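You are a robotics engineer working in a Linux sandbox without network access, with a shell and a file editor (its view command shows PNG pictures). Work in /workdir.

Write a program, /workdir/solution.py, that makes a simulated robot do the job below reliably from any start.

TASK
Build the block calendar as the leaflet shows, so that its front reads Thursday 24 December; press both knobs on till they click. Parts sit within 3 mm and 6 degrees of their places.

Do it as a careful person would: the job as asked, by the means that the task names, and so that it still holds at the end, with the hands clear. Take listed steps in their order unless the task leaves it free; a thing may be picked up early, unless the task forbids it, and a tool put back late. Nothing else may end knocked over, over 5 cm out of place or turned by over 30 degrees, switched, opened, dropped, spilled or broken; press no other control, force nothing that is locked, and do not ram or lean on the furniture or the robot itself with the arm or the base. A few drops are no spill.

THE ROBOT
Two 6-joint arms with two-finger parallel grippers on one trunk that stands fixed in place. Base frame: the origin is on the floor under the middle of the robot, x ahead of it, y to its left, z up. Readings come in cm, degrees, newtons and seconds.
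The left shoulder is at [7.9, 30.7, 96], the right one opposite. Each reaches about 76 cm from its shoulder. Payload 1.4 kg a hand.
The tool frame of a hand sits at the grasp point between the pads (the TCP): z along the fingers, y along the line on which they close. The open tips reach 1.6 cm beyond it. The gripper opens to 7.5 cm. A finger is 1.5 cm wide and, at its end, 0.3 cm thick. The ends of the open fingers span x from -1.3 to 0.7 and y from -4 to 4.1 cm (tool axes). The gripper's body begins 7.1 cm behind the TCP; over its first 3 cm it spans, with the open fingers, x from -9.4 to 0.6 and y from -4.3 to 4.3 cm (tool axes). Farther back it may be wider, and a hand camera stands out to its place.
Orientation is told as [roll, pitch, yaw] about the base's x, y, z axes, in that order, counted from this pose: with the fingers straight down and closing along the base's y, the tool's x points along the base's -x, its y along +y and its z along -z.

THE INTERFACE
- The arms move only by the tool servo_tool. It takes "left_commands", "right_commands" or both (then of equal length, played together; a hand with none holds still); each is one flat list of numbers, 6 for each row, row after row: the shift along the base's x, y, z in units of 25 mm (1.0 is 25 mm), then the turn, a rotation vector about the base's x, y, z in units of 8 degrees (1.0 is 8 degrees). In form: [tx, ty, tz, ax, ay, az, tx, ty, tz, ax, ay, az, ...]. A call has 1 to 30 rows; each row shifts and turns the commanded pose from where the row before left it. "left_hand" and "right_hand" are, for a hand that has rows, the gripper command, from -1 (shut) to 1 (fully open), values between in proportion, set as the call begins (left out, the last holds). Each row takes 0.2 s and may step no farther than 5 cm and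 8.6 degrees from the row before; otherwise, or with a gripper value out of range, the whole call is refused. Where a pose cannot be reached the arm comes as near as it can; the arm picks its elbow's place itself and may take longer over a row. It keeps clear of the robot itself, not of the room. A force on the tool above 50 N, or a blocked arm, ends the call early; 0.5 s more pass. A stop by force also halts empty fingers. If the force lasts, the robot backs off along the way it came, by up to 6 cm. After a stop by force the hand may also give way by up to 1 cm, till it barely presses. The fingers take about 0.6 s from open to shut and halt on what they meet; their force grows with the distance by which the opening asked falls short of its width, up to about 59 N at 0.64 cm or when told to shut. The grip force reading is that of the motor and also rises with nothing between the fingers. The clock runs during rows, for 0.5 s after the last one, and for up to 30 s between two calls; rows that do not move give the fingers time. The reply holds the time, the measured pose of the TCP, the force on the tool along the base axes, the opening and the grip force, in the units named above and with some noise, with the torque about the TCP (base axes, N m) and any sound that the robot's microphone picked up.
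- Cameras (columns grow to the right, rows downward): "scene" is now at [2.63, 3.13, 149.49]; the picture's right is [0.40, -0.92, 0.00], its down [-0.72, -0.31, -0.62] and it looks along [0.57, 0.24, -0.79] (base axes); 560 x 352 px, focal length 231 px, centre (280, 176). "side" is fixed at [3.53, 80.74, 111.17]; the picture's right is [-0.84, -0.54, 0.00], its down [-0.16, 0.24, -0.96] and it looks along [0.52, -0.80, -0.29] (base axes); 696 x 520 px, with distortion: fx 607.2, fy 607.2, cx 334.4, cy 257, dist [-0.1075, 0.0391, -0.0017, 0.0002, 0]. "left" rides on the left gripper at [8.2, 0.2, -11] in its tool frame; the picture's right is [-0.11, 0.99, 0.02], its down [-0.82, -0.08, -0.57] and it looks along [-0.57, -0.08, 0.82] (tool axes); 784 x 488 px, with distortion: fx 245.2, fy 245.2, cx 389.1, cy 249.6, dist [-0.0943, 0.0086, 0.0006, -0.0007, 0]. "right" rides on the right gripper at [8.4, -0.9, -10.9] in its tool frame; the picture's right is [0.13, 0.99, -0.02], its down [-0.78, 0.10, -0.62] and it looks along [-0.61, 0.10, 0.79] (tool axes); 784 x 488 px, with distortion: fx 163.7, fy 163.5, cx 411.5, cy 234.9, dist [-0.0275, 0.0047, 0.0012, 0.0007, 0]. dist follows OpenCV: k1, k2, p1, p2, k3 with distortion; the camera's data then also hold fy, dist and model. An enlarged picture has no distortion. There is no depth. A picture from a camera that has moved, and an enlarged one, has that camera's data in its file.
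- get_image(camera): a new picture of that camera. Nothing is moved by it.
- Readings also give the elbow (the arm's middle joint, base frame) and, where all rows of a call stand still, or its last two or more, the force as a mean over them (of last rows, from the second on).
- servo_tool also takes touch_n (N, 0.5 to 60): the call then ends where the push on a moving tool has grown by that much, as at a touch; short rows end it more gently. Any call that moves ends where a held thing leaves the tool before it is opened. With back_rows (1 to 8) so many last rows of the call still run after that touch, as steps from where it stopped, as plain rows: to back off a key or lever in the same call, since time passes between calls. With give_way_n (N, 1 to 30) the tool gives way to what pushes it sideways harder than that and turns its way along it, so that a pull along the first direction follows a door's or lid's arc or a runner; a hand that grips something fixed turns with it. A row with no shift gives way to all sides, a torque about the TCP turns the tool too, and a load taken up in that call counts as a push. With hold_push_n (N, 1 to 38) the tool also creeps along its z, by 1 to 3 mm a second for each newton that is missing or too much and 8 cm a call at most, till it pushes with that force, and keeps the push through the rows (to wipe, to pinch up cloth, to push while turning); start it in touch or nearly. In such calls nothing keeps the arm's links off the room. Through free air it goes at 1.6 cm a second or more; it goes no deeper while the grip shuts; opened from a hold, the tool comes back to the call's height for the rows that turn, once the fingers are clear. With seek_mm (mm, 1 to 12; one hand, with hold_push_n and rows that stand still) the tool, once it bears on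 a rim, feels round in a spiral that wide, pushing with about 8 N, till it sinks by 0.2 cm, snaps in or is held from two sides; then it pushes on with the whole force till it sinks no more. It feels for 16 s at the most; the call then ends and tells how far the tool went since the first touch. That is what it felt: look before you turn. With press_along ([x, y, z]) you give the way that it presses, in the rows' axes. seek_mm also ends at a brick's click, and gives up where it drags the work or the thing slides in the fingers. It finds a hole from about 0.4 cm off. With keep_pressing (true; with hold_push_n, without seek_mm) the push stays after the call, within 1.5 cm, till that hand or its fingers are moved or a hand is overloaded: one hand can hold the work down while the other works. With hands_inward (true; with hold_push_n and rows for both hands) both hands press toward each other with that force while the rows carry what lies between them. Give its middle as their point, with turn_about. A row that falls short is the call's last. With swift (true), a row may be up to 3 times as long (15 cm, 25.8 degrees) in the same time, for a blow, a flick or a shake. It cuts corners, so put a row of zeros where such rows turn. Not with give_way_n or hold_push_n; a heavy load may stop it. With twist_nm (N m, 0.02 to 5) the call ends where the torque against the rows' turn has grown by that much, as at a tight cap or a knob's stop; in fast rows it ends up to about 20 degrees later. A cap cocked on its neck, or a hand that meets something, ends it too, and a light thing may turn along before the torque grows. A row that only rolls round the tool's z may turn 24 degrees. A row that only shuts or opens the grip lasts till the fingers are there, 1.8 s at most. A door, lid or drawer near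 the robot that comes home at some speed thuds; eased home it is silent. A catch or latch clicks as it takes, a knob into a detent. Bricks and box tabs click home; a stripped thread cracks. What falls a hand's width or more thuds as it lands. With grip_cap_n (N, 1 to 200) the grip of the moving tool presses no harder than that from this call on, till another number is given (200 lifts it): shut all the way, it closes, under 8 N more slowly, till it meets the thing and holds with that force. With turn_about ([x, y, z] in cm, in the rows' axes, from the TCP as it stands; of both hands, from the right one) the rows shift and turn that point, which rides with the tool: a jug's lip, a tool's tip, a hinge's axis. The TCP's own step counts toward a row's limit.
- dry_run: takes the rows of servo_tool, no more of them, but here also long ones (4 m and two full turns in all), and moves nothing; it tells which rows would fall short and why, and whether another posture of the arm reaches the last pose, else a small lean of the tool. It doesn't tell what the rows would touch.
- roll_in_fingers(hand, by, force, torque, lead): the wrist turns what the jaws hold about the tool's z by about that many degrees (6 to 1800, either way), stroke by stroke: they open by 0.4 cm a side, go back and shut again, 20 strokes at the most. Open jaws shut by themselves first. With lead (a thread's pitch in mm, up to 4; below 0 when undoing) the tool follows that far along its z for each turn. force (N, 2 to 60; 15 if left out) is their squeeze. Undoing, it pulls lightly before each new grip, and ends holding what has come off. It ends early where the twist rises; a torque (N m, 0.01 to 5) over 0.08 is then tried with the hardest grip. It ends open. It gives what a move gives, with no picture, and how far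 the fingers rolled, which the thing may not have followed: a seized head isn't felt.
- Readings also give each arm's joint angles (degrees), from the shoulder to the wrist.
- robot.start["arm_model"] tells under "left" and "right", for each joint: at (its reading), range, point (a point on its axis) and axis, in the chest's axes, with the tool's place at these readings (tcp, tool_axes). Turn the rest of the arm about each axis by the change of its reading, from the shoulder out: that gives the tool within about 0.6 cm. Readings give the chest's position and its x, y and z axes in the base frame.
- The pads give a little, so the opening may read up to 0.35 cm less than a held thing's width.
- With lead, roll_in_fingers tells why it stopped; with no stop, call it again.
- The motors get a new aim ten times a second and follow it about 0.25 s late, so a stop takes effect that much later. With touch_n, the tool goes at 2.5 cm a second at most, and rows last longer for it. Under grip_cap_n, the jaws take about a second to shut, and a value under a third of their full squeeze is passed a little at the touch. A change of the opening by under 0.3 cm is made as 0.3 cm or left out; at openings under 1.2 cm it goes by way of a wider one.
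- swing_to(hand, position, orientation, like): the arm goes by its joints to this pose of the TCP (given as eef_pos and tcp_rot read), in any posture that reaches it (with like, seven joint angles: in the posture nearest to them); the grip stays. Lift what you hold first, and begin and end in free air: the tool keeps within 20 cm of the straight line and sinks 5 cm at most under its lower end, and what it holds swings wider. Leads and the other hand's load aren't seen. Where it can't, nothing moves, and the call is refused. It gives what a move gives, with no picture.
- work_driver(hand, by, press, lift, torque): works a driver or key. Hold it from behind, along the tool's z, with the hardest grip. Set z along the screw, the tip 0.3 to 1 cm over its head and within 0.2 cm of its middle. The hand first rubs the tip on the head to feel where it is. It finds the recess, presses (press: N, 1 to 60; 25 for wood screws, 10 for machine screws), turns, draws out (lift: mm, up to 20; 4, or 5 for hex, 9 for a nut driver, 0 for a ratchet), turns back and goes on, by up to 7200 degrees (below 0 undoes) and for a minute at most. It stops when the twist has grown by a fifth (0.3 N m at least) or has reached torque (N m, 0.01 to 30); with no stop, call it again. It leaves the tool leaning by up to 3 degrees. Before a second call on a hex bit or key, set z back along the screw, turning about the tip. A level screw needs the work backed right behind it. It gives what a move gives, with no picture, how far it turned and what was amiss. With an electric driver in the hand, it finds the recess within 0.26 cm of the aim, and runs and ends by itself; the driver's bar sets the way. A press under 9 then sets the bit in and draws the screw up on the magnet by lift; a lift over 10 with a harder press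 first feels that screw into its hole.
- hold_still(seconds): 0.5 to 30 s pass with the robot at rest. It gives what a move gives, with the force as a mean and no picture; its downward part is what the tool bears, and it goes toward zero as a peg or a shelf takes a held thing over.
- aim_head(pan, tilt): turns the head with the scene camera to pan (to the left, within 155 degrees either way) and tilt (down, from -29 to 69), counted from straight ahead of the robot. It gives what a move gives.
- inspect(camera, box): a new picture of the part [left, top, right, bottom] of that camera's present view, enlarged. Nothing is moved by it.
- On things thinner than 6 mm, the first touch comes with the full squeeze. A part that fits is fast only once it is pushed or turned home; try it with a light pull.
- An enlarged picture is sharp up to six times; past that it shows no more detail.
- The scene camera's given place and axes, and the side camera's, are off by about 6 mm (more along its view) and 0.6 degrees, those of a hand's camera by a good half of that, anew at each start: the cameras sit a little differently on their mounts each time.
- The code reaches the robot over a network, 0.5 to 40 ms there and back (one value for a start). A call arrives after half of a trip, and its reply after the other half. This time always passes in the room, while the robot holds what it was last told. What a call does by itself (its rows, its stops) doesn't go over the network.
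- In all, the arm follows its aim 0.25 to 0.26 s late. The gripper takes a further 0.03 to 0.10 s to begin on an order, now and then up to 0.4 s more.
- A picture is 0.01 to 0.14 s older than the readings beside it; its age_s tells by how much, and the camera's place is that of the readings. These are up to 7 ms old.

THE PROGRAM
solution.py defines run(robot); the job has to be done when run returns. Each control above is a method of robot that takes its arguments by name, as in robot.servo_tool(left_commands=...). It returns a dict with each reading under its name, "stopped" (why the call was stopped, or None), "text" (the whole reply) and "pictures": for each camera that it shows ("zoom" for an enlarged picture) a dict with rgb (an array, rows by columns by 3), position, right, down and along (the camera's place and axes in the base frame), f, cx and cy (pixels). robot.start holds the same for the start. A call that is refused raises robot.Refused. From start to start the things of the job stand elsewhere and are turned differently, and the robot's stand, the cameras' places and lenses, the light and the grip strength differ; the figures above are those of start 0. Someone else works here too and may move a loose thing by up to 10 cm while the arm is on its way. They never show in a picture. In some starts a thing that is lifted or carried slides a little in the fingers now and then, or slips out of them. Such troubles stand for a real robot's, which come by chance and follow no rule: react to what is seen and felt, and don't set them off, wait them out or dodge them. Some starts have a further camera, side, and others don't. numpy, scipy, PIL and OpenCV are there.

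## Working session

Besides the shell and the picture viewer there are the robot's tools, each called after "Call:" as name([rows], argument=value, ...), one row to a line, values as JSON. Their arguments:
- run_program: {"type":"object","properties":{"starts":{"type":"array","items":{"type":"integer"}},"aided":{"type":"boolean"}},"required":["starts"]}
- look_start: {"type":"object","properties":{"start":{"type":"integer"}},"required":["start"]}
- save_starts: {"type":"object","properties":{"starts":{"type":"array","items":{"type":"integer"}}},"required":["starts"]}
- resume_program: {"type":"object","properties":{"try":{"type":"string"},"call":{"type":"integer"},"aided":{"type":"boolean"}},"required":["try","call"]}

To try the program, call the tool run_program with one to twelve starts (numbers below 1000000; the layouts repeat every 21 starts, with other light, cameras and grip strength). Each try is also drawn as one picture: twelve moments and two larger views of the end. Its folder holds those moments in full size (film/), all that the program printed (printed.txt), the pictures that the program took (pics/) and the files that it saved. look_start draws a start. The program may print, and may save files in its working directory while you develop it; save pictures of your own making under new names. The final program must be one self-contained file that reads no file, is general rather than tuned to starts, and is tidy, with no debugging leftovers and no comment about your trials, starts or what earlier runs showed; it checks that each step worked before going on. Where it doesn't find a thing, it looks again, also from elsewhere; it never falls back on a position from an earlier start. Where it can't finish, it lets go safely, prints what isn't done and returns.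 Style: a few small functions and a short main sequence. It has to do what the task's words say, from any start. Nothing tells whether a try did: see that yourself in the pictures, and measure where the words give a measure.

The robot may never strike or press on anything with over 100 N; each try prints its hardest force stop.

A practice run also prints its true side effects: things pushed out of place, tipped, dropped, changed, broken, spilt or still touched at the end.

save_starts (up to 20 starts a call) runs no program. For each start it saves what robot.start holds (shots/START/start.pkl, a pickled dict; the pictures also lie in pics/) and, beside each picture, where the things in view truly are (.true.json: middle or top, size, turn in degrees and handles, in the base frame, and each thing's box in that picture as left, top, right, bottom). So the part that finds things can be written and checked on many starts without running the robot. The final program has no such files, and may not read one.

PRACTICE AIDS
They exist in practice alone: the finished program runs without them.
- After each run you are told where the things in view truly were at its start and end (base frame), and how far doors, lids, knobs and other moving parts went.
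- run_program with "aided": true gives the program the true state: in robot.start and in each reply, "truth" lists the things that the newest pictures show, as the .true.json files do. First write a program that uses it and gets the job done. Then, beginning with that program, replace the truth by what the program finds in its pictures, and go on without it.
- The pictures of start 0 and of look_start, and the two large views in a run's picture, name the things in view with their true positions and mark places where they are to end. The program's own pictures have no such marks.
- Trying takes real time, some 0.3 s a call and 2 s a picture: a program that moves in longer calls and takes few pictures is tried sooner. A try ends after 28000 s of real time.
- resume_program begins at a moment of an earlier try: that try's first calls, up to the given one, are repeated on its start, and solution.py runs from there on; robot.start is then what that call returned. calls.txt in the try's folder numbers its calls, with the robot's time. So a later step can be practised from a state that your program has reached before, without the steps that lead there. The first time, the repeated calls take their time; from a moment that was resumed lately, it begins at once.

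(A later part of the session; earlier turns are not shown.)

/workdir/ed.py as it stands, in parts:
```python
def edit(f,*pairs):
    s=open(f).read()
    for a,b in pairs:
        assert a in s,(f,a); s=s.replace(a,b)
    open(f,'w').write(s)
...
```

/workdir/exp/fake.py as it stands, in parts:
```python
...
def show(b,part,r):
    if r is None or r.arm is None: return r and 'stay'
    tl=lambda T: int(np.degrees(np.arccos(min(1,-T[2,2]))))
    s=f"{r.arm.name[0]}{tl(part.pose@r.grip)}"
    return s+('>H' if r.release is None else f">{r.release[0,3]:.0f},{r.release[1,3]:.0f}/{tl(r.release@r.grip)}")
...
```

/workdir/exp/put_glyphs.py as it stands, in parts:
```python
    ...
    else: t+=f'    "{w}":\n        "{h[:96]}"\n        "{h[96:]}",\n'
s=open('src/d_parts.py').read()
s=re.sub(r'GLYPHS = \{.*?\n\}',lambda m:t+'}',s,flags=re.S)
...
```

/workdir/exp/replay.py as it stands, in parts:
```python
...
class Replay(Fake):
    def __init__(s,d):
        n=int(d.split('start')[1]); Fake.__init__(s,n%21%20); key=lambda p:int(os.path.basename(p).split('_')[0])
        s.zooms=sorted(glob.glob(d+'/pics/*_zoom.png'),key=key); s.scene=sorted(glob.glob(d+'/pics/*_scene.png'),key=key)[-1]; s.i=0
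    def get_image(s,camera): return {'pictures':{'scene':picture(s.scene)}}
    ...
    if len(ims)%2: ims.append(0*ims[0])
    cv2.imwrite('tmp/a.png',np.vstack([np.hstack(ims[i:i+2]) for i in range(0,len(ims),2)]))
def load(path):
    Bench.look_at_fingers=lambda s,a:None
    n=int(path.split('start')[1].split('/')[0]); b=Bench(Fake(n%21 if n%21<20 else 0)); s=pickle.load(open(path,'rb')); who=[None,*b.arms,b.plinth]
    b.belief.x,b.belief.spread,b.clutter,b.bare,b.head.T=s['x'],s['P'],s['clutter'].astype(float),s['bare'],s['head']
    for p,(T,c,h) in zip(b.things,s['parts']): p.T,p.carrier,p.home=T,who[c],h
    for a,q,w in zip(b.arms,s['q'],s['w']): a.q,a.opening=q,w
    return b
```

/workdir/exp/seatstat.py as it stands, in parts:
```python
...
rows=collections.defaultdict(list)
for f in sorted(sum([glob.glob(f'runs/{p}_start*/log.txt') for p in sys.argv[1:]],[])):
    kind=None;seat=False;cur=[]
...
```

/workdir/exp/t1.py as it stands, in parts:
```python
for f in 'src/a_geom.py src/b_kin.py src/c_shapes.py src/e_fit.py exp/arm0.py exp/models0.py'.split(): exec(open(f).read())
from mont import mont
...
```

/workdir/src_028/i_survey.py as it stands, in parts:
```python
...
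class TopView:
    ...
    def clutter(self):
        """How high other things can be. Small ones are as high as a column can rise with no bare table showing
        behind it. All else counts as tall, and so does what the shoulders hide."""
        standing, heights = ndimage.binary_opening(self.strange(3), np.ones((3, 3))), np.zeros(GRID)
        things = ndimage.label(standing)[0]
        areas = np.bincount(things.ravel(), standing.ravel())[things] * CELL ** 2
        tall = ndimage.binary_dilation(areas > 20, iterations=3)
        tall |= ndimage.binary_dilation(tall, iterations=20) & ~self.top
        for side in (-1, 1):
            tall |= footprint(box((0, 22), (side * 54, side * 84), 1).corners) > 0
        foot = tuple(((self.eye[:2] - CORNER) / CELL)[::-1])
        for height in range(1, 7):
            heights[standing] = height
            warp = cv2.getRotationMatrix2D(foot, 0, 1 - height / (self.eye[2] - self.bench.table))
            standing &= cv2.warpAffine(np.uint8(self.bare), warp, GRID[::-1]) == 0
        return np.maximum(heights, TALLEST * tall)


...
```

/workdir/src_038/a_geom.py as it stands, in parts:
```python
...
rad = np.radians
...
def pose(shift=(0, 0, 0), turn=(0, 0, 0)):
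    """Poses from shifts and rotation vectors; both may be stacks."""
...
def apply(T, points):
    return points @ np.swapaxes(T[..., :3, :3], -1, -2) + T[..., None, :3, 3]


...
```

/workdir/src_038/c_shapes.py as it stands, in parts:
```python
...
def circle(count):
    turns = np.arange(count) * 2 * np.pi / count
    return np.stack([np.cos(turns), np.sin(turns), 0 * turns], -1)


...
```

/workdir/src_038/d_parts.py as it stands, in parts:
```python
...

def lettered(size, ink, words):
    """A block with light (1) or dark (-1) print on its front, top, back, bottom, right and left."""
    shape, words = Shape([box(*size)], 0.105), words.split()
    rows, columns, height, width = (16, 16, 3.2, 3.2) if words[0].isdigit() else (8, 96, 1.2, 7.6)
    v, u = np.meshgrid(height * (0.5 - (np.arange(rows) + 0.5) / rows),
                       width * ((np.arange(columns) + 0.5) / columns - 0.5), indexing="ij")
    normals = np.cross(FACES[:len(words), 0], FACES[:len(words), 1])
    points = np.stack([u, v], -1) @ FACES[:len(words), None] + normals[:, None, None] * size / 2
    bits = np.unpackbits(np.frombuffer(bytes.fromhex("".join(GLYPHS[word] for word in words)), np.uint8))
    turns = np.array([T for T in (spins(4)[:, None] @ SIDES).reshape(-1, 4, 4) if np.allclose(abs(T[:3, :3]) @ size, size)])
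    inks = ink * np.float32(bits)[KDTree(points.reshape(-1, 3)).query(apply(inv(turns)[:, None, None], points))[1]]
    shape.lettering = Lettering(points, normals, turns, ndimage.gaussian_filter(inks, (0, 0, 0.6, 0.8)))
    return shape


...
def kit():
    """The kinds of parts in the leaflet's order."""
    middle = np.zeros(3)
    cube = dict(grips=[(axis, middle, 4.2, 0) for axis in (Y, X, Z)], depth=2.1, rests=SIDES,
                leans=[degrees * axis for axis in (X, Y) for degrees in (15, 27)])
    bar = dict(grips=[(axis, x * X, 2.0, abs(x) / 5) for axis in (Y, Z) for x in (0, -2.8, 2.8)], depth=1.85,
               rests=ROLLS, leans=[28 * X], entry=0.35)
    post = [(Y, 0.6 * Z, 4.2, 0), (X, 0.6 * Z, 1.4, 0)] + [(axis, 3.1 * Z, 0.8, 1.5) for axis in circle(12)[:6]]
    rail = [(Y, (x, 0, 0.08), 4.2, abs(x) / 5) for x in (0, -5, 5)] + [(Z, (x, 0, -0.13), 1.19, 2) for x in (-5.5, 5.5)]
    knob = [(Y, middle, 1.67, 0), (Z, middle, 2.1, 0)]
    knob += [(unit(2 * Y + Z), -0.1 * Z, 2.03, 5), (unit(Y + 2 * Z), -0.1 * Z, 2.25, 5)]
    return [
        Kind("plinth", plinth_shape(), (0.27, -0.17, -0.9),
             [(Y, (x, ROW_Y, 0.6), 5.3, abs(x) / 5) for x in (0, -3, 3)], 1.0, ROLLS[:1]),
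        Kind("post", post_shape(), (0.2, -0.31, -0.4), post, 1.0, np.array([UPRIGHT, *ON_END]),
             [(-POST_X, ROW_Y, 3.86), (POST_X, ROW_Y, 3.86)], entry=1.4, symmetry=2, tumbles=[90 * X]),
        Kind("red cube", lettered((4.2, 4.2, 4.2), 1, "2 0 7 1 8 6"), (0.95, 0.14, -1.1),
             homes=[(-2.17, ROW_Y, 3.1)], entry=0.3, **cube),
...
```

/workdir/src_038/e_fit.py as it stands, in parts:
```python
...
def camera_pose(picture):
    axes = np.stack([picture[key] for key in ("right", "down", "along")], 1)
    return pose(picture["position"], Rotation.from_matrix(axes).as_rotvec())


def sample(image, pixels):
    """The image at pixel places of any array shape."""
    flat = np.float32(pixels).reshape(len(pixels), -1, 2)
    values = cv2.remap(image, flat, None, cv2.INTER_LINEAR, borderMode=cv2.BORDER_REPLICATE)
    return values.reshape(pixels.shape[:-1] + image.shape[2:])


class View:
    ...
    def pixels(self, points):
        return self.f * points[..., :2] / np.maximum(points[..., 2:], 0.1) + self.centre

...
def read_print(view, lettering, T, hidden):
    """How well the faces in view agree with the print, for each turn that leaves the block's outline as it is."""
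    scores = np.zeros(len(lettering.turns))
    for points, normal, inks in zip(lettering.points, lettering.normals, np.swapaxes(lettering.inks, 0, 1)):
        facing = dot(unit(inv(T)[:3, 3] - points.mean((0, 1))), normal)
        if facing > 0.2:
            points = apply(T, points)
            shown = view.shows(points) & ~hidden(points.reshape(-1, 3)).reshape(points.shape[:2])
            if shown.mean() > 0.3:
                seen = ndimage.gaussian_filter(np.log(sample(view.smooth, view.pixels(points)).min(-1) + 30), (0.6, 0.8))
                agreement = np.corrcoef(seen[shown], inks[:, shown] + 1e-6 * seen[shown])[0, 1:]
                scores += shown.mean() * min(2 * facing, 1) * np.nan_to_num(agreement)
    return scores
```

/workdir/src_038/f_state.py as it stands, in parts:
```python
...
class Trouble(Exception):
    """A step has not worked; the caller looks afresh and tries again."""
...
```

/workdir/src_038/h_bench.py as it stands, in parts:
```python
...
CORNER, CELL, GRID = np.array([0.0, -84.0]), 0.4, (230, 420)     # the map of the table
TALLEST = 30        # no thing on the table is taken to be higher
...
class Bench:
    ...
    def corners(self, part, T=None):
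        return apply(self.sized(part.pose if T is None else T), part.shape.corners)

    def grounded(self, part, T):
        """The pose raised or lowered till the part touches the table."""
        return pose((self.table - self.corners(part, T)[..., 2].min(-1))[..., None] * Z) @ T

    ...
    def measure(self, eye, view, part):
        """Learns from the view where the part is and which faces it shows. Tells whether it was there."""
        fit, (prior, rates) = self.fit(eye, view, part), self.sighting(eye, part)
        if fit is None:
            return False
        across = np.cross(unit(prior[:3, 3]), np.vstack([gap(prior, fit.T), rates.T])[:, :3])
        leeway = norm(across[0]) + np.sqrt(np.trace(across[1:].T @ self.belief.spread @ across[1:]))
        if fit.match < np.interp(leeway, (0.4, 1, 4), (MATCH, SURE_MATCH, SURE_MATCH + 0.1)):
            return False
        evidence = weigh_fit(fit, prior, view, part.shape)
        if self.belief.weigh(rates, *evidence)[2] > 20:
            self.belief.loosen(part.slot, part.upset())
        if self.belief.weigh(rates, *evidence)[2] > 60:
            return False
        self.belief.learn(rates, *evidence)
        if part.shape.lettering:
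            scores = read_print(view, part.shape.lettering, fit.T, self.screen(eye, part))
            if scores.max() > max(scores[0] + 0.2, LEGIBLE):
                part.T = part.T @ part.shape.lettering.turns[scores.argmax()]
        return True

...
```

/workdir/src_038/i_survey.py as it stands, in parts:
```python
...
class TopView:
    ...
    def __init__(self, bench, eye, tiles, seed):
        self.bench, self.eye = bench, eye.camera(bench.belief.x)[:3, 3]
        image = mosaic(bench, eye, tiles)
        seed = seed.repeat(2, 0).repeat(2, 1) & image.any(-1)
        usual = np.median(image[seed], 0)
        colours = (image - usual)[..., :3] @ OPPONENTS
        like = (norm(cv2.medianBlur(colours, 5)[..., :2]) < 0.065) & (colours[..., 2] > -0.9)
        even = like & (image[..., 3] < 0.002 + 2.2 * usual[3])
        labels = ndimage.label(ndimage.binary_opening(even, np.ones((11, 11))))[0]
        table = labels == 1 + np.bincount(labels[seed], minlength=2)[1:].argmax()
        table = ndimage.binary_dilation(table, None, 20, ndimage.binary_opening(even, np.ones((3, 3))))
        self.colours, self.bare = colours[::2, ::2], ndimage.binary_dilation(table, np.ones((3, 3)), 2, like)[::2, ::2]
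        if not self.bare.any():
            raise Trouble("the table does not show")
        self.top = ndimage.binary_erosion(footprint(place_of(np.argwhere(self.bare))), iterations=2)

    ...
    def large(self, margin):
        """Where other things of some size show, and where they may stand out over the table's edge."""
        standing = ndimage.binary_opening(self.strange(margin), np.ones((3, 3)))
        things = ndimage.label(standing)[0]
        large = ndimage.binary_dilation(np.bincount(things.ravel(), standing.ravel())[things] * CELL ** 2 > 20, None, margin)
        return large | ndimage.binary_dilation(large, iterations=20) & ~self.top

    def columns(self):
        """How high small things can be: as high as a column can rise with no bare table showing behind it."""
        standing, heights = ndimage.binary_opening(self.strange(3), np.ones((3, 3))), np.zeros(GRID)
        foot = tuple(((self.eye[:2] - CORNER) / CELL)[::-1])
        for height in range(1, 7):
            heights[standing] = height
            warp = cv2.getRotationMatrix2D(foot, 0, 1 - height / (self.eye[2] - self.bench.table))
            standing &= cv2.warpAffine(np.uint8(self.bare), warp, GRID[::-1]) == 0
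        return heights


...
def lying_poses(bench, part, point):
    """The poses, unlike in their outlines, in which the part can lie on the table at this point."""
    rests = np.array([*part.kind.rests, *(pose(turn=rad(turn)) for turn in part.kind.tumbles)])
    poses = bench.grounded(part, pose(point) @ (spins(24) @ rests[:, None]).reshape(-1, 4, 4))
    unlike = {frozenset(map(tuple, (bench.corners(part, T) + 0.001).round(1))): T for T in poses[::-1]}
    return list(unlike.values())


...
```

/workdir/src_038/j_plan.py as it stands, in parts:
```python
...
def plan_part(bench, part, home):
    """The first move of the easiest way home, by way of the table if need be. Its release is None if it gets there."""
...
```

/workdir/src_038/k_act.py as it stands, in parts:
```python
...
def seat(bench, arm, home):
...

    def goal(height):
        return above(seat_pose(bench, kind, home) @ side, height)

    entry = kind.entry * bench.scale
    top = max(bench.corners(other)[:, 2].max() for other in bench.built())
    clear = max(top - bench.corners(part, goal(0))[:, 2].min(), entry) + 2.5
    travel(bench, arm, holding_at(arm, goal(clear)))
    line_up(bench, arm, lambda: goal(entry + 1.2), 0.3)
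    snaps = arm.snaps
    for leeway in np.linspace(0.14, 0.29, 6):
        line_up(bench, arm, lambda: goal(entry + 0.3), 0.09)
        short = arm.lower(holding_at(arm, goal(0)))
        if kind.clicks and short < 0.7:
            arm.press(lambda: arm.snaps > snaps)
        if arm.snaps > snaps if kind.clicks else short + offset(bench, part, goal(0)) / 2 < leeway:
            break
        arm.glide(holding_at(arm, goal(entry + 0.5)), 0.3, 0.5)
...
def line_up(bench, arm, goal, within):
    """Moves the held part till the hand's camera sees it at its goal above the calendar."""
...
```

```bash
cd /workdir && python3 - <<'EOF'
from ed import *
edit('src/d_parts.py',
 ('''def lettered(size, ink, words):''','''def strokes(bitmaps):
    """The bitmaps without their grain and without broad glare."""
    soft = ndimage.gaussian_filter(bitmaps, (0.6, 0.8), axes=(-2, -1))
    return soft - ndimage.gaussian_filter(soft, 1.7, axes=(-2, -1))


def lettered(size, ink, words):'''),
 ("ndimage.gaussian_filter(inks, (0, 0, 0.6, 0.8))","strokes(inks)"),
 ("    post = [(Y, 0.6 * Z, 4.2, 0), (X, 0.6 * Z, 1.4, 0)] + [(axis, 3.1 * Z, 0.8, 1.5) for axis in circle(12)[:6]]\n",
  "    post = [(Y, (x, 0, 0.6), 4.2, abs(x)) for x in (0, -0.3, 0.3)] + [(X, 0.6 * Z, 1.4, 0)]\n    post += [(axis, 3.1 * Z, 0.8, 1.5) for axis in circle(12)[:6]]\n"))
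edit('src/e_fit.py',
 ("ndimage.gaussian_filter(np.log(sample(view.smooth, view.pixels(points)).min(-1) + 30), (0.6, 0.8))","strokes(np.log(sample(view.smooth, view.pixels(points)).min(-1) + 30))"))
edit('src/h_bench.py',("        if part.shape.lettering:\n","        if part.shape.lettering and part.carrier not in self.arms:\n"))
edit('src/i_survey.py',
 ('''    unlike = {frozenset(map(tuple, (bench.corners(part, T) + 0.001).round(1))): T for T in poses[::-1]}''',
  '''    features = np.concatenate([part.shape.corners, part.shape.marks[:, 0] * Z])
    unlike = {frozenset(map(tuple, (apply(T, features) + 0.001).round(1))): T for T in poses[::-1]}'''),
 ("unlike in their outlines","unlike in their looks"),
 ('''        usual = np.median(image[seed], 0)
''','''        usual = np.median(image[seed], 0) if seed.any() else np.full(4, -1)
'''),
 ('''        large = ndimage.binary_dilation(np.bincount(things.ravel(), standing.ravel())[things] * CELL ** 2 > 20, None, margin)
''','''        areas = np.bincount(things.ravel(), standing.ravel())[things] * CELL ** 2
        large = ndimage.binary_dilation(areas > 20 + 40 * self.bench.setbacks, None, margin)
'''),
 ("for height in range(1, 7):","for height in range(1, TALLEST):"))
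edit('src/k_act.py',
 ("    line_up(bench, arm, lambda: goal(entry + 1.2), 0.3)\n","    line_up(bench, arm, lambda: goal(clear), 0.5)\n    line_up(bench, arm, lambda: goal(entry + 1.2), 0.3)\n"))
EOF
python3 -c "import scipy; print(scipy.__version__)"
cat > exp/p5.py <<'EOF'
exec(open('/workdir/exp/replay.py').read())
b=load('runs/038_start29/state709.pkl')
for p in b.parts[2:]: p.T=None
for scale in (.91,1.07):
    b.belief.x[b.sizes][1]=scale; b.plinth.T=b.grounded(b.plinth,b.plinth.T); b.belief.x[b.plinth.slot]=0
    for p in [b.parts[i] for i in (2,3,5,6,7,9)]:
        b.belief.x[p.slot]=0; p.carrier=None; out=[]
        rests=[*p.kind.rests, *(pose(turn=rad(t)) for t in p.kind.tumbles)]
        for R in rests:
            o=[]
            for yaw in (10,75,200):
                p.T=b.grounded(p,pose((44,19,0),rad(yaw)*Z)@R); o.append(str(show(b,p,plan_part(b,p,p.kind.homes[-1]))))
            out.append(' '.join(x if x=='None' else x.split('>')[0] for x in o))
        print(scale,p.kind.name,len(lying_poses(b,p,np.array([40.,0,0]))),' | '.join(out),flush=True); p.T=None
EOF
timeout 570 python3 exp/p5.py
```

```text
1.16.1
0.91 post 60 l7 l7 l7 | l44 l0 l7 | l7 l30 r44 | r52 None l44
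0.91 red cube 6 l0 l0 l7 | r52 l7 l52 | r52 l37 l52 | l37 l45 l7 | r52 r37 l7 | l7 l37 l29
0.91 weekday bar 12 l0 l0 l7 | l7 l0 l7 | l7 l0 l7 | l7 l0 l7
0.91 rail 72 l7 l0 l7 | None None None | r67 l44 l7 | l7 l44 r67 | r45 l30 l22
0.91 knob 74 l7 l7 l7 | l44 l30 l7 | l15 l30 r44 | l30 l45 l7 | r44 l15 l44 | l7 l0 l22 | l16 l8 l32
0.91 month bar 12 l7 l0 l14 | l7 l0 l7 | l7 l0 l7 | l7 l0 l7
1.07 post 60 l7 l7 l7 | l37 r37 l7 | l7 l30 r37 | r52 None l44
1.07 red cube 6 l0 l0 l7 | r52 l7 l44 | r52 l45 l44 | l44 l45 l7 | r52 r37 l7 | l7 l37 l29
1.07 weekday bar 12 l0 l0 l14 | l7 l0 l0 | l7 l0 l0 | l14 l0 l7
1.07 rail 72 l7 l0 l7 | l37 l29 l22 | r67 r59 l37 | l37 l44 r67 | r45 l30 l45
1.07 knob 74 l7 l7 l7 | r44 l7 l7 | l7 l30 l7 | l45 l45 l7 | r44 l7 l44 | l7 l0 l22 | l16 l31 l39
1.07 month bar 12 l7 l7 l0 | l7 l0 l0 | l7 l0 l7 | l0 l0 l7
```

```bash
cd /workdir && python3 - <<'EOF'
from ed import *
edit('src/d_parts.py',
 ("    rail = [(Y, (x, 0, 0.08), 4.2, abs(x) / 5) for x in (0, -5, 5)] + [(Z, (x, 0, -0.13), 1.19, 2) for x in (-5.5, 5.5)]\n",
  "    rail = [(Y, (x, 0, z), 4.2, abs(x) / 5 + risk) for x in (0, -5, 5) for z, risk in ((0.08, 0), (-0.25, 0.3))]\n    rail += [(Z, (x, 0, -0.13), 1.19, 2) for x in (-5.5, 5.5)]\n"))
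edit('src/i_survey.py',('''        usual = np.median(image[seed], 0) if seed.any() else np.full(4, -1)
''','''        if not seed.any():
            raise Trouble("the table is out of sight")
        usual = np.median(image[seed], 0)
'''))
EOF
sed -i 's/(2,3,5,6,7,9)/(6,)/' exp/p5.py; timeout 570 python3 exp/p5.py; python3 build.py dev
```

```text
0.91 rail 72 l7 l0 l7 | l37 l29 l29 | r67 l44 l7 | l7 l44 r67 | r45 l30 l22
1.07 rail 72 l7 l0 l7 | l37 l29 l22 | r67 r59 l37 | l37 l44 r67 | r45 l30 l45
```

Call:
run_program(starts=[22,29,31,32,36,38,42,43,44,45,46,47])

```text
start 22: the program ran to its end; ended at 851 s after 878 calls; force stops 0; side effects: none; picture: runs/039_start22/film.png
truly, at the start (base frame, cm): 
truly, at the end (base frame, cm): calendar plinth middle [31.3, 19.9, 75.2], turned -45.0 degrees; red number cube middle [30.7, 22.6, 78.5], turned -45.0 degrees; green number cube middle [34.0, 19.4, 78.5], turned -45.0 degrees; weekday bar middle [29.3, 17.9, 75.3], turned -45.0 degrees; month bar middle [32.3, 21.0, 83.6], turned -45.0 degrees; side post middle [36.5, 16.9, 79.3], turned -45.0 degrees; side post middle [28.3, 25.1, 79.3], turned -45.0 degrees; top rail middle [32.4, 21.0, 82.0], turned -45.0 degrees; red knob middle [28.3, 25.1, 83.6], turned -83.0 degrees; red knob middle [36.5, 16.9, 83.6], turned -25.0 degrees
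1x the left arm does not reach | 1x The calendar reads Thursday 24 December. | 1x real time 930

start 29: the program ran to its end; ended at 859 s after 868 calls; force stops 0; side effects: none; picture: runs/039_start29/film.png
truly, at the start (base frame, cm): calendar plinth middle [42.7, -3.3, 74.3], turned 164.0 degrees; red number cube middle [63.1, -13.8, 75.1], turned -101.0 degrees; green number cube middle [57.0, 33.8, 75.1], turned -19.0 degrees; weekday bar middle [49.2, -13.6, 74.1], turned 50.0 degrees; month bar middle [66.1, 8.4, 74.1], turned 170.0 degrees; side post middle [71.0, 32.2, 76.9], turned 36.0 degrees; side post middle [57.5, 3.3, 76.9], turned 27.0 degrees; top rail middle [57.7, -24.1, 73.8], turned -79.0 degrees; red knob middle [34.0, -10.8, 73.9], turned -88.0 degrees; red knob middle [39.5, 13.7, 73.9], turned -83.0 degrees; paperback middle [50.2, 52.7, 82.0], turned 64.0 degrees; post holder middle [68.1, 21.9, 74.1], turned -92.0 degrees
truly, at the end (base frame, cm): calendar plinth middle [33.2, 5.4, 74.3], turned -31.0 degrees; red number cube middle [32.1, 7.6, 77.3], turned -31.0 degrees; green number cube middle [35.7, 5.4, 77.3], turned -31.0 degrees; weekday bar middle [31.9, 3.1, 74.4], turned -31.0 degrees; month bar middle [33.9, 6.6, 81.8], turned -31.0 degrees; side post middle [38.4, 3.8, 78.0], turned -31.0 degrees; side post middle [29.5, 9.2, 78.0], turned -31.0 degrees; top rail middle [33.9, 6.5, 80.4], turned -31.0 degrees; red knob middle [38.4, 3.8, 81.9], turned -146.0 degrees; red knob middle [29.5, 9.2, 81.9], turned 66.0 degrees
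1x The calendar reads Thursday 24 December. | 1x real time 932

start 31: the program ran to its end; ended at 764 s after 767 calls; force stops 0; side effects: none; picture: runs/039_start31/film.png
truly, at the start (base frame, cm): calendar plinth middle [38.1, 9.1, 75.3], turned 136.0 degrees; red number cube middle [37.4, -15.6, 76.0], turned -39.0 degrees; green number cube middle [33.0, -8.8, 76.0], turned -175.0 degrees; weekday bar middle [39.4, 20.6, 75.0], turned -19.0 degrees; month bar middle [30.7, -27.5, 75.0], turned -100.0 degrees; side post middle [49.4, -1.8, 77.7], turned 165.0 degrees; side post middle [43.9, 25.9, 77.7], turned -88.0 degrees; top rail middle [49.3, -12.9, 74.8], turned -66.0 degrees; red knob middle [35.7, -33.1, 74.9], turned -63.0 degrees; red knob middle [31.3, -18.4, 74.9], turned 7.0 degrees; post holder middle [54.0, 15.2, 76.5], turned -88.0 degrees; leaflet middle [73.6, -16.2, 87.4], turned -99.0 degrees
truly, at the end (base frame, cm): calendar plinth middle [31.0, 6.1, 75.3], turned -43.0 degrees; red number cube middle [30.5, 8.4, 78.2], turned -43.0 degrees; green number cube middle [33.4, 5.6, 78.2], turned -43.0 degrees; weekday bar middle [29.3, 4.3, 75.4], turned -43.0 degrees; month bar middle [32.0, 7.1, 82.5], turned -43.0 degrees; side post middle [28.3, 10.5, 78.9], turned 137.0 degrees; side post middle [35.6, 3.6, 78.9], turned -43.0 degrees; top rail middle [31.9, 7.1, 81.2], turned -43.0 degrees; red knob middle [35.6, 3.6, 82.6], turned 176.0 degrees; red knob middle [28.3, 10.5, 82.6], turned -170.0 degrees
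1x The calendar reads Thursday 24 December. | 1x real time 814

start 32: the program ran to its end; ended at 835 s after 878 calls; force stops 0; side effects: none; picture: runs/039_start32/film.png
truly, at the start (base frame, cm): 
truly, at the end (base frame, cm): calendar plinth middle [31.7, -4.6, 75.2], turned -133.0 degrees; red number cube middle [34.2, -3.9, 78.1], turned -133.0 degrees; green number cube middle [31.3, -7.0, 78.1], turned -133.0 degrees; weekday bar middle [29.9, -2.8, 75.3], turned -133.0 degrees; month bar middle [32.8, -5.5, 82.6], turned -133.0 degrees; side post middle [36.2, -1.7, 78.8], turned -133.0 degrees; side post middle [29.2, -9.2, 78.8], turned 47.0 degrees; top rail middle [32.7, -5.5, 81.2], turned 47.0 degrees; red knob middle [29.2, -9.2, 82.7], turned 45.0 degrees; red knob middle [36.2, -1.7, 82.7], turned -123.0 degrees
1x the left arm does not reach | 1x The calendar reads Thursday 24 December. | 1x real time 920

start 36: the program ran to its end; ended at 874 s after 881 calls; force stops 0; side effects: none; picture: runs/039_start36/film.png
truly, at the start (base frame, cm): calendar plinth middle [49.7, 11.2, 74.7], turned -159.0 degrees; red number cube middle [35.4, 3.0, 75.5], turned -37.0 degrees; green number cube middle [23.6, 22.7, 75.5], turned 64.0 degrees; weekday bar middle [36.2, -7.3, 74.4], turned -93.0 degrees; month bar middle [31.5, 27.5, 74.4], turned 68.0 degrees; side post middle [41.3, 52.1, 77.4], turned 13.0 degrees; side post middle [38.9, 39.3, 77.4], turned -50.0 degrees; top rail middle [60.4, -3.2, 74.1], turned -41.0 degrees; red knob middle [51.4, -19.2, 74.2], turned -19.0 degrees; red knob middle [40.1, 22.7, 74.2], turned 8.0 degrees; paperback middle [52.5, -38.8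, 82.3], turned -134.0 degrees; post holder middle [48.6, 41.5, 74.4], turned -121.0 degrees
truly, at the end (base frame, cm): calendar plinth middle [26.0, -0.4, 74.7], turned 89.0 degrees; red number cube middle [24.5, -2.6, 77.8], turned 89.0 degrees; green number cube middle [24.6, 1.9, 77.8], turned 89.0 degrees; weekday bar middle [28.8, -0.5, 74.8], turned 89.0 degrees; month bar middle [24.5, -0.4, 82.6], turned 89.0 degrees; side post middle [24.5, -5.8, 78.6], turned -91.0 degrees; side post middle [24.7, 5.1, 78.6], turned -90.0 degrees; top rail middle [24.6, -0.3, 81.1], turned -91.0 degrees; red knob middle [24.5, -5.8, 82.6], turned -138.0 degrees; red knob middle [24.7, 5.1, 82.6], turned -134.0 degrees
1x The calendar reads Thursday 24 December. | 1x real time 955

start 38: the program ran to its end; ended at 924 s after 952 calls; force stops 0; side effects: none; picture: runs/039_start38/film.png
truly, at the start (base frame, cm): calendar plinth middle [37.8, 7.1, 74.8], turned -146.0 degrees; red number cube middle [27.8, 24.5, 75.6], turned -39.0 degrees; green number cube middle [63.3, -3.1, 75.6], turned -118.0 degrees; weekday bar middle [38.4, -20.7, 74.5], turned -105.0 degrees; month bar middle [51.2, 46.5, 74.5], turned -168.0 degrees; side post middle [41.1, 25.9, 77.5], turned 126.0 degrees; side post middle [48.5, 13.8, 77.5], turned -152.0 degrees; top rail middle [62.2, -21.5, 74.2], turned 133.0 degrees; red knob middle [51.7, 2.9, 74.3], turned 55.0 degrees; red knob middle [60.5, 2.7, 74.3], turned 83.0 degrees; paperback middle [46.7, -41.6, 82.4], turned 99.0 degrees; spray bottle middle [32.3, 54.3, 87.0], turned 164.0 degrees; post holder middle [62.8, 26.5, 74.5], turned -106.0 degrees
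truly, at the end (base frame, cm): calendar plinth middle [32.1, 7.0, 74.8], turned -45.0 degrees; red number cube middle [31.5, 9.6, 77.9], turned -45.0 degrees; green number cube middle [34.5, 6.5, 77.9], turned -45.0 degrees; weekday bar middle [30.1, 5.0, 74.9], turned -45.0 degrees; month bar middle [33.0, 8.1, 82.7], turned -45.0 degrees; side post middle [36.9, 4.1, 78.7], turned 135.0 degrees; side post middle [29.1, 11.8, 78.7], turned 135.0 degrees; top rail middle [33.0, 8.0, 81.2], turned -45.0 degrees; red knob middle [29.1, 11.8, 82.8], turned 176.0 degrees; red knob middle [36.9, 4.1, 82.8], turned -165.0 degrees; spray bottle middle [32.3, 54.3, 87.0], turned 164.0 degrees
1x stopped in row 6 (left hand): the held thing left the tool; the comman | 1x the month bar does not lie as it did | 1x The calendar reads Thursday 24 December. | 1x real time 992

start 42: the program ran to its end; ended at 909 s after 912 calls; force stops 0; side effects: none; picture: runs/039_start42/film.png
truly, at the start (base frame, cm): calendar plinth middle [59.7, 24.1, 74.9], turned 115.0 degrees; red number cube middle [47.6, 6.3, 75.7], turned -80.0 degrees; green number cube middle [35.1, 33.4, 75.7], turned -30.0 degrees; weekday bar middle [54.5, -1.2, 74.7], turned -104.0 degrees; month bar middle [38.5, 26.1, 74.7], turned -172.0 degrees; side post middle [47.2, 40.4, 77.4], turned 130.0 degrees; side post middle [48.3, 32.1, 77.4], turned -88.0 degrees; top rail middle [69.1, -11.6, 74.4], turned 179.0 degrees; red knob middle [39.1, 16.5, 74.5], turned 24.0 degrees; red knob middle [45.8, 11.9, 74.5], turned -38.0 degrees; post holder middle [50.8, 47.1, 74.7], turned -39.0 degrees; paperback middle [53.5, 59.5, 82.6], turned -92.0 degrees
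truly, at the end (base frame, cm): calendar plinth middle [35.0, -3.5, 74.9], turned -149.0 degrees; red number cube middle [37.3, -3.6, 77.8], turned -150.0 degrees; green number cube middle [33.9, -5.6, 77.8], turned -149.0 degrees; weekday bar middle [33.7, -1.3, 75.0], turned -149.0 degrees; month bar middle [35.7, -4.7, 82.2], turned -149.0 degrees; side post middle [31.3, -7.1, 78.5], turned -149.0 degrees; side post middle [39.9, -2.0, 78.5], turned -149.0 degrees; top rail middle [35.7, -4.6, 80.8], turned -149.0 degrees; red knob middle [39.9, -2.0, 82.2], turned -179.0 degrees; red knob middle [31.3, -7.1, 82.2], turned -22.0 degrees
1x the green cube does not go home | 1x The calendar reads Thursday 24 December. | 1x real time 959

start 43: the program ran to its end; ended at 903 s after 916 calls; force stops 0; side effects: none; picture: runs/039_start43/film.png
truly, at the start (base frame, cm): 
truly, at the end (base frame, cm): calendar plinth middle [31.3, 19.4, 75.2], turned -45.0 degrees; red number cube middle [30.7, 22.1, 78.5], turned -45.0 degrees; green number cube middle [33.9, 18.9, 78.5], turned -45.0 degrees; weekday bar middle [29.3, 17.3, 75.3], turned -45.0 degrees; month bar middle [32.5, 20.4, 83.6], turned -45.0 degrees; side post middle [28.3, 24.5, 79.3], turned -45.0 degrees; side post middle [36.4, 16.3, 79.3], turned -45.0 degrees; top rail middle [32.4, 20.4, 82.0], turned -45.0 degrees; red knob middle [36.4, 16.3, 83.6], turned -89.0 degrees; red knob middle [28.3, 24.5, 83.6], turned -14.0 degrees
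1x the red cube does not lie as it did | 1x the left arm does not reach | 1x The calendar reads Thursday 24 December. | 1x real time 973

start 44: the program ran to its end; ended at 885 s after 947 calls; force stops 0; side effects: none; picture: runs/039_start44/film.png
truly, at the start (base frame, cm): 
truly, at the end (base frame, cm): calendar plinth middle [32.2, 5.6, 76.1], turned -45.0 degrees; red number cube middle [31.6, 8.3, 79.3], turned -45.0 degrees; green number cube middle [34.9, 5.0, 79.3], turned -45.0 degrees; weekday bar middle [30.2, 3.6, 76.2], turned -45.0 degrees; month bar middle [33.3, 6.7, 84.3], turned -45.0 degrees; side post middle [29.2, 10.7, 80.1], turned -45.0 degrees; side post middle [37.3, 2.6, 80.1], turned -45.0 degrees; top rail middle [33.3, 6.7, 82.8], turned -45.0 degrees; red knob middle [29.2, 10.7, 84.4], turned 54.0 degrees; red knob middle [37.3, 2.6, 84.4], turned 149.0 degrees; spray bottle middle [15.9, 62.4, 88.2], turned -22.0 degrees
1x stopped in row 8 (left hand): the held thing left the tool; the comman | 1x stopped in row 4 (right hand): the held thing left the tool; the comma | 1x stopped in row 25 (left hand): the held thing left the tool; the comma | 1x The calendar reads Thursday 24 December. | 1x real time 960

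start 45: the program ran to its end; ended at 1061 s after 1043 calls; force stops 0; side effects: none; picture: runs/039_start45/film.png
truly, at the start (base frame, cm): calendar plinth middle [49.6, 18.3, 75.2], turned 126.0 degrees; red number cube middle [67.5, 19.6, 75.9], turned -53.0 degrees; green number cube middle [43.6, 3.9, 75.9], turned 103.0 degrees; weekday bar middle [46.0, -12.8, 74.9], turned 63.0 degrees; month bar middle [39.2, 32.8, 74.9], turned -63.0 degrees; side post middle [51.0, 32.2, 77.7], turned 74.0 degrees; side post middle [46.5, 45.2, 77.7], turned 16.0 degrees; top rail middle [70.7, -12.7, 74.6], turned 131.0 degrees; red knob middle [61.3, 17.1, 74.7], turned 98.0 degrees; red knob middle [60.6, -7.7, 74.7], turned -139.0 degrees; paperback middle [32.7, 47.3, 82.8], turned -127.0 degrees; post holder middle [55.1, 44.0, 74.9], turned -51.0 degrees
truly, at the end (base frame, cm): calendar plinth middle [37.0, -6.0, 75.2], turned -120.0 degrees; red number cube middle [39.2, -4.9, 78.1], turned -120.0 degrees; green number cube middle [37.1, -8.5, 78.1], turned -120.0 degrees; weekday bar middle [34.7, -4.7, 75.3], turned -120.0 degrees; month bar middle [38.1, -6.7, 82.6], turned -120.0 degrees; side post middle [40.6, -2.2, 78.8], turned 60.0 degrees; side post middle [35.5, -11.1, 78.8], turned -120.0 degrees; top rail middle [38.1, -6.7, 81.2], turned -120.0 degrees; red knob middle [35.5, -11.1, 82.6], turned 108.0 degrees; red knob middle [40.6, -2.2, 82.6], turned -45.0 degrees; paperback middle [32.7, 47.3, 82.8], turned -127.0 degrees
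1x the red cube does not lie as it did | 1x The calendar reads Thursday 24 December. | 1x real time 1097

start 46: the program ran to its end; ended at 882 s after 901 calls; force stops 0; side effects: none; picture: runs/039_start46/film.png
truly, at the start (base frame, cm): 
truly, at the end (base frame, cm): calendar plinth middle [30.9, -6.6, 75.6], turned -150.0 degrees; red number cube middle [33.4, -6.7, 78.6], turned -150.0 degrees; green number cube middle [29.8, -8.7, 78.6], turned -150.0 degrees; weekday bar middle [29.5, -4.3, 75.7], turned -150.0 degrees; month bar middle [31.6, -7.7, 83.2], turned -149.0 degrees; side post middle [27.0, -10.3, 79.4], turned -150.0 degrees; side post middle [36.1, -5.1, 79.4], turned -150.0 degrees; top rail middle [31.6, -7.7, 81.8], turned -150.0 degrees; red knob middle [36.1, -5.1, 83.3], turned 35.0 degrees; red knob middle [27.0, -10.3, 83.3], turned 47.0 degrees
1x the green cube does not go home | 1x The calendar reads Thursday 24 December. | 1x real time 945

start 47: the program ran to its end; ended at 992 s after 1017 calls; force stops 0; side effects: none; picture: runs/039_start47/film.png
truly, at the start (base frame, cm): calendar plinth middle [50.4, -20.6, 75.5], turned -58.0 degrees; red number cube middle [45.4, -3.2, 76.3], turned -40.0 degrees; green number cube middle [59.6, 15.6, 76.3], turned -61.0 degrees; weekday bar middle [28.8, 15.0, 75.2], turned 83.0 degrees; month bar middle [61.7, -14.5, 75.2], turned -73.0 degrees; side post middle [54.6, 28.4, 78.1], turned 38.0 degrees; side post middle [33.6, 36.0, 78.1], turned 10.0 degrees; top rail middle [70.2, -5.9, 74.9], turned 172.0 degrees; red knob middle [51.9, 23.1, 75.1], turned 21.0 degrees; red knob middle [56.9, 2.5, 75.1],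 turned -66.0 degrees; post holder middle [40.2, 35.1, 76.8], turned -91.0 degrees; paperback middle [66.9, -41.9, 83.1], turned -102.0 degrees
truly, at the end (base frame, cm): calendar plinth middle [31.1, 0.0, 75.5], turned -32.0 degrees; red number cube middle [30.0, 2.2, 78.5], turned -32.0 degrees; green number cube middle [33.7, 0.0, 78.5], turned -32.0 degrees; weekday bar middle [29.8, -2.3, 75.6], turned -32.0 degrees; month bar middle [31.8, 1.0, 83.1], turned -33.0 degrees; side post middle [36.3, -1.8, 79.3], turned -32.0 degrees; side post middle [27.4, 3.9, 79.3], turned -32.0 degrees; top rail middle [31.8, 1.0, 81.7], turned 147.0 degrees; red knob middle [36.3, -1.8, 83.2], turned 149.0 degrees; red knob middle [27.3, 3.9, 83.3], turned 143.0 degrees
1x the plinth does not lie as it did | 1x stopped in row 7 (left hand): the held thing left the tool; the comman | 1x The calendar reads Thursday 24 December. | 1x real time 1077
```

```bash
cd /workdir && cp -r src src_039; for s in 22 32 43; do grep -B6 "does not reach" runs/039_start$s/log.txt | cut -c1-200; echo; done; for s in 42 46; do grep -v "      v" runs/039_start$s/log.txt | awk '/pick \[.green/,/in place.*green cube/' | grep -v "offset" | cut -c1-150; done
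```

```text
      v787 l month bar   True m0.88 sh1.00 chi1 [-0.06  0.05 -0.09] [-0.2 -0.1  0.1]
      v791 l month bar   True m0.95 sh0.64 chi1 [0.   0.1  0.04] [-0.2 -0.   0. ]
> put_down ['left'] call 791 t=844
      v794 l month bar   True m0.91 sh0.64 chi0 [-0.    0.02 -0.09] [ 0.2 -0.1  0. ]
   lower 0.09 in 7 calls [ 0.28 -0.27]
   in hand [-2.57 -0.01  2.95] low 0.19
Setback: the left arm does not reach

> pick ['plinth'] call 53 t=54
      v57 l weekday bar True m0.94 sh0.87 chi3 [-0.83  0.16  1.22] [1.  0.8 1. ]
      v57 l green cube  True m0.84 sh0.81 chi4 [-0.28  0.04  0.25] [-0.4  0.5  0.9]
      v58 l plinth      False m0.33 sh1.00 chi1 [-0.08 -0.09  0.12] [-0.2  0.1  0.1]
      v59 l plinth      True m0.90 sh0.96 chi2 [-0.15  0.02  0.36] [-0.2 10.2 -3.1]
    recognise l plinth 1 [57.74  4.87 75.47] up [0. 0. 1.]
Setback: the left arm does not reach

      v837 l month bar   True m0.95 sh1.00 chi4 [-0.09  0.14  0.14] [-0.2 -0.4  0.5]
      v841 l month bar   True m0.94 sh0.74 chi1 [-0.03  0.05 -0.09] [ 0.2 -0.4  0.7]
> put_down ['left'] call 841 t=898
      v844 l month bar   True m0.90 sh0.72 chi1 [-0.01 -0.   -0.18] [ 0.4 -0.2 -0.1]
   lower -0.01 in 6 calls [ 0.34 -0.23]
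   in hand [-2.66 -0.03  2.95] low 0.22
Setback: the left arm does not reach

> pick ['green cube'] call 304 t=290
> seat ['left'] call 316 t=302
   lower 3.81 in 4 calls [-0.03  0.05]
   lower 3.86 in 5 calls [0.07 0.13]
   lower 3.92 in 4 calls [ 0.02 -0.04]
   lower 3.87 in 5 calls [ 0.14 -0.15]
   lower 3.84 in 5 calls [-0.08  0.11]
   lower 3.86 in 4 calls [0.06 0.04]
Setback: the green cube does not go home
> free_hands [] call 381 t=363
> put_down ['left'] call 384 t=366
   lower -0.06 in 6 calls [ 0.02 -0.04]
   in hand [ 0.12 -0.03  2.09] low 0.01
> survey [] call 399 t=381
> plan_part ['green cube'] 1.1s at [29.21 14.58 75.55] up [-0. -0.  1.] left q [ 33.  28. 120.  32.  90.   3.] tilt 0.0 home
> pick ['green cube'] call 417 t=394
> seat ['left'] call 430 t=407
   lower 0.04 in 13 calls [-0.05  0.04]
   in hand [ 0.05 -0.02  2.13] low 2.22
   in place? True green cube [ 0.08 -0.07 -0.05] [ 0.   0.1 -0.1]
> pick ['green cube'] call 304 t=304
> seat ['left'] call 319 t=318
   lower 3.92 in 5 calls [ 0.12 -0.03]
   lower 3.93 in 6 calls [ 0.   -0.02]
   lower 3.95 in 4 calls [0.08 0.04]
   lower 3.94 in 4 calls [-0.02  0.11]
   lower 3.91 in 5 calls [ 0.02 -0.06]
   lower 3.92 in 4 calls [-0.06  0.04]
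Setback: the green cube does not go home
> free_hands [] call 377 t=372
> put_down ['left'] call 380 t=376
   lower -0.03 in 5 calls [-0.24 -0.05]
   in hand [0.16 0.01 2.18] low 0.03
> survey [] call 394 t=391
> plan_part ['green cube'] 0.5s at [37.76 29.4  76.35] up [ 0. -0.  1.] left q [  1.  33. 109.  38.  90.   1.] tilt 0.0 home
> pick ['green cube'] call 412 t=404
> seat ['left'] call 424 t=417
   lower 3.94 in 4 calls [-0.03 -0.04]
   lower 0.03 in 15 calls [0.14 0.05]
   in hand [0.14 0.01 2.04] low 2.42
   in place? True green cube [-0.12 -0.03  0.24] [ 0.5  0.  -0.1]
```

```bash
cd /workdir && cat > exp/ends.py <<'EOF'
"""Montage of the calendar in each run's last scene picture of it."""
import glob,sys,re,cv2,os,numpy as np
ims=[]
for d in sorted(sum([glob.glob(f'runs/{p}_start*') for p in sys.argv[1:]],[])):
    zs=sorted(glob.glob(d+'/pics/*_zoom.png'),key=lambda p:int(os.path.basename(p).split('_')[0]))[-14:]
    def red(p):
        im=cv2.imread(p).astype(float)+10; return ((im[...,2]>1.35*im[...,1])).mean()*(im.shape[1]!=784)
    import json
    zs=[z for z in zs if json.load(open(z[:-3]+'json'))['position'][2]>135]
    z=max(zs,key=lambda p:red(p)*json.load(open(p[:-3]+'json'))['f']**2); im=cv2.imread(z); h,w=im.shape[:2]
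    im=cv2.resize(np.uint8(255*(im[:,w//2-h//2:w//2+h//2]/255)**.6),(300,300),interpolation=cv2.INTER_AREA)
    cv2.putText(im,d[5:],(3,14),0,.5,(0,0,0),1); ims.append(im)
while len(ims)%4: ims.append(0*ims[0])
cv2.imwrite('tmp/a.png',np.vstack([np.hstack(ims[i:i+4]) for i in range(0,len(ims),4)]))
EOF
rm -f tmp/*.png; python3 exp/ends.py 039
```

```text
(no output)
```

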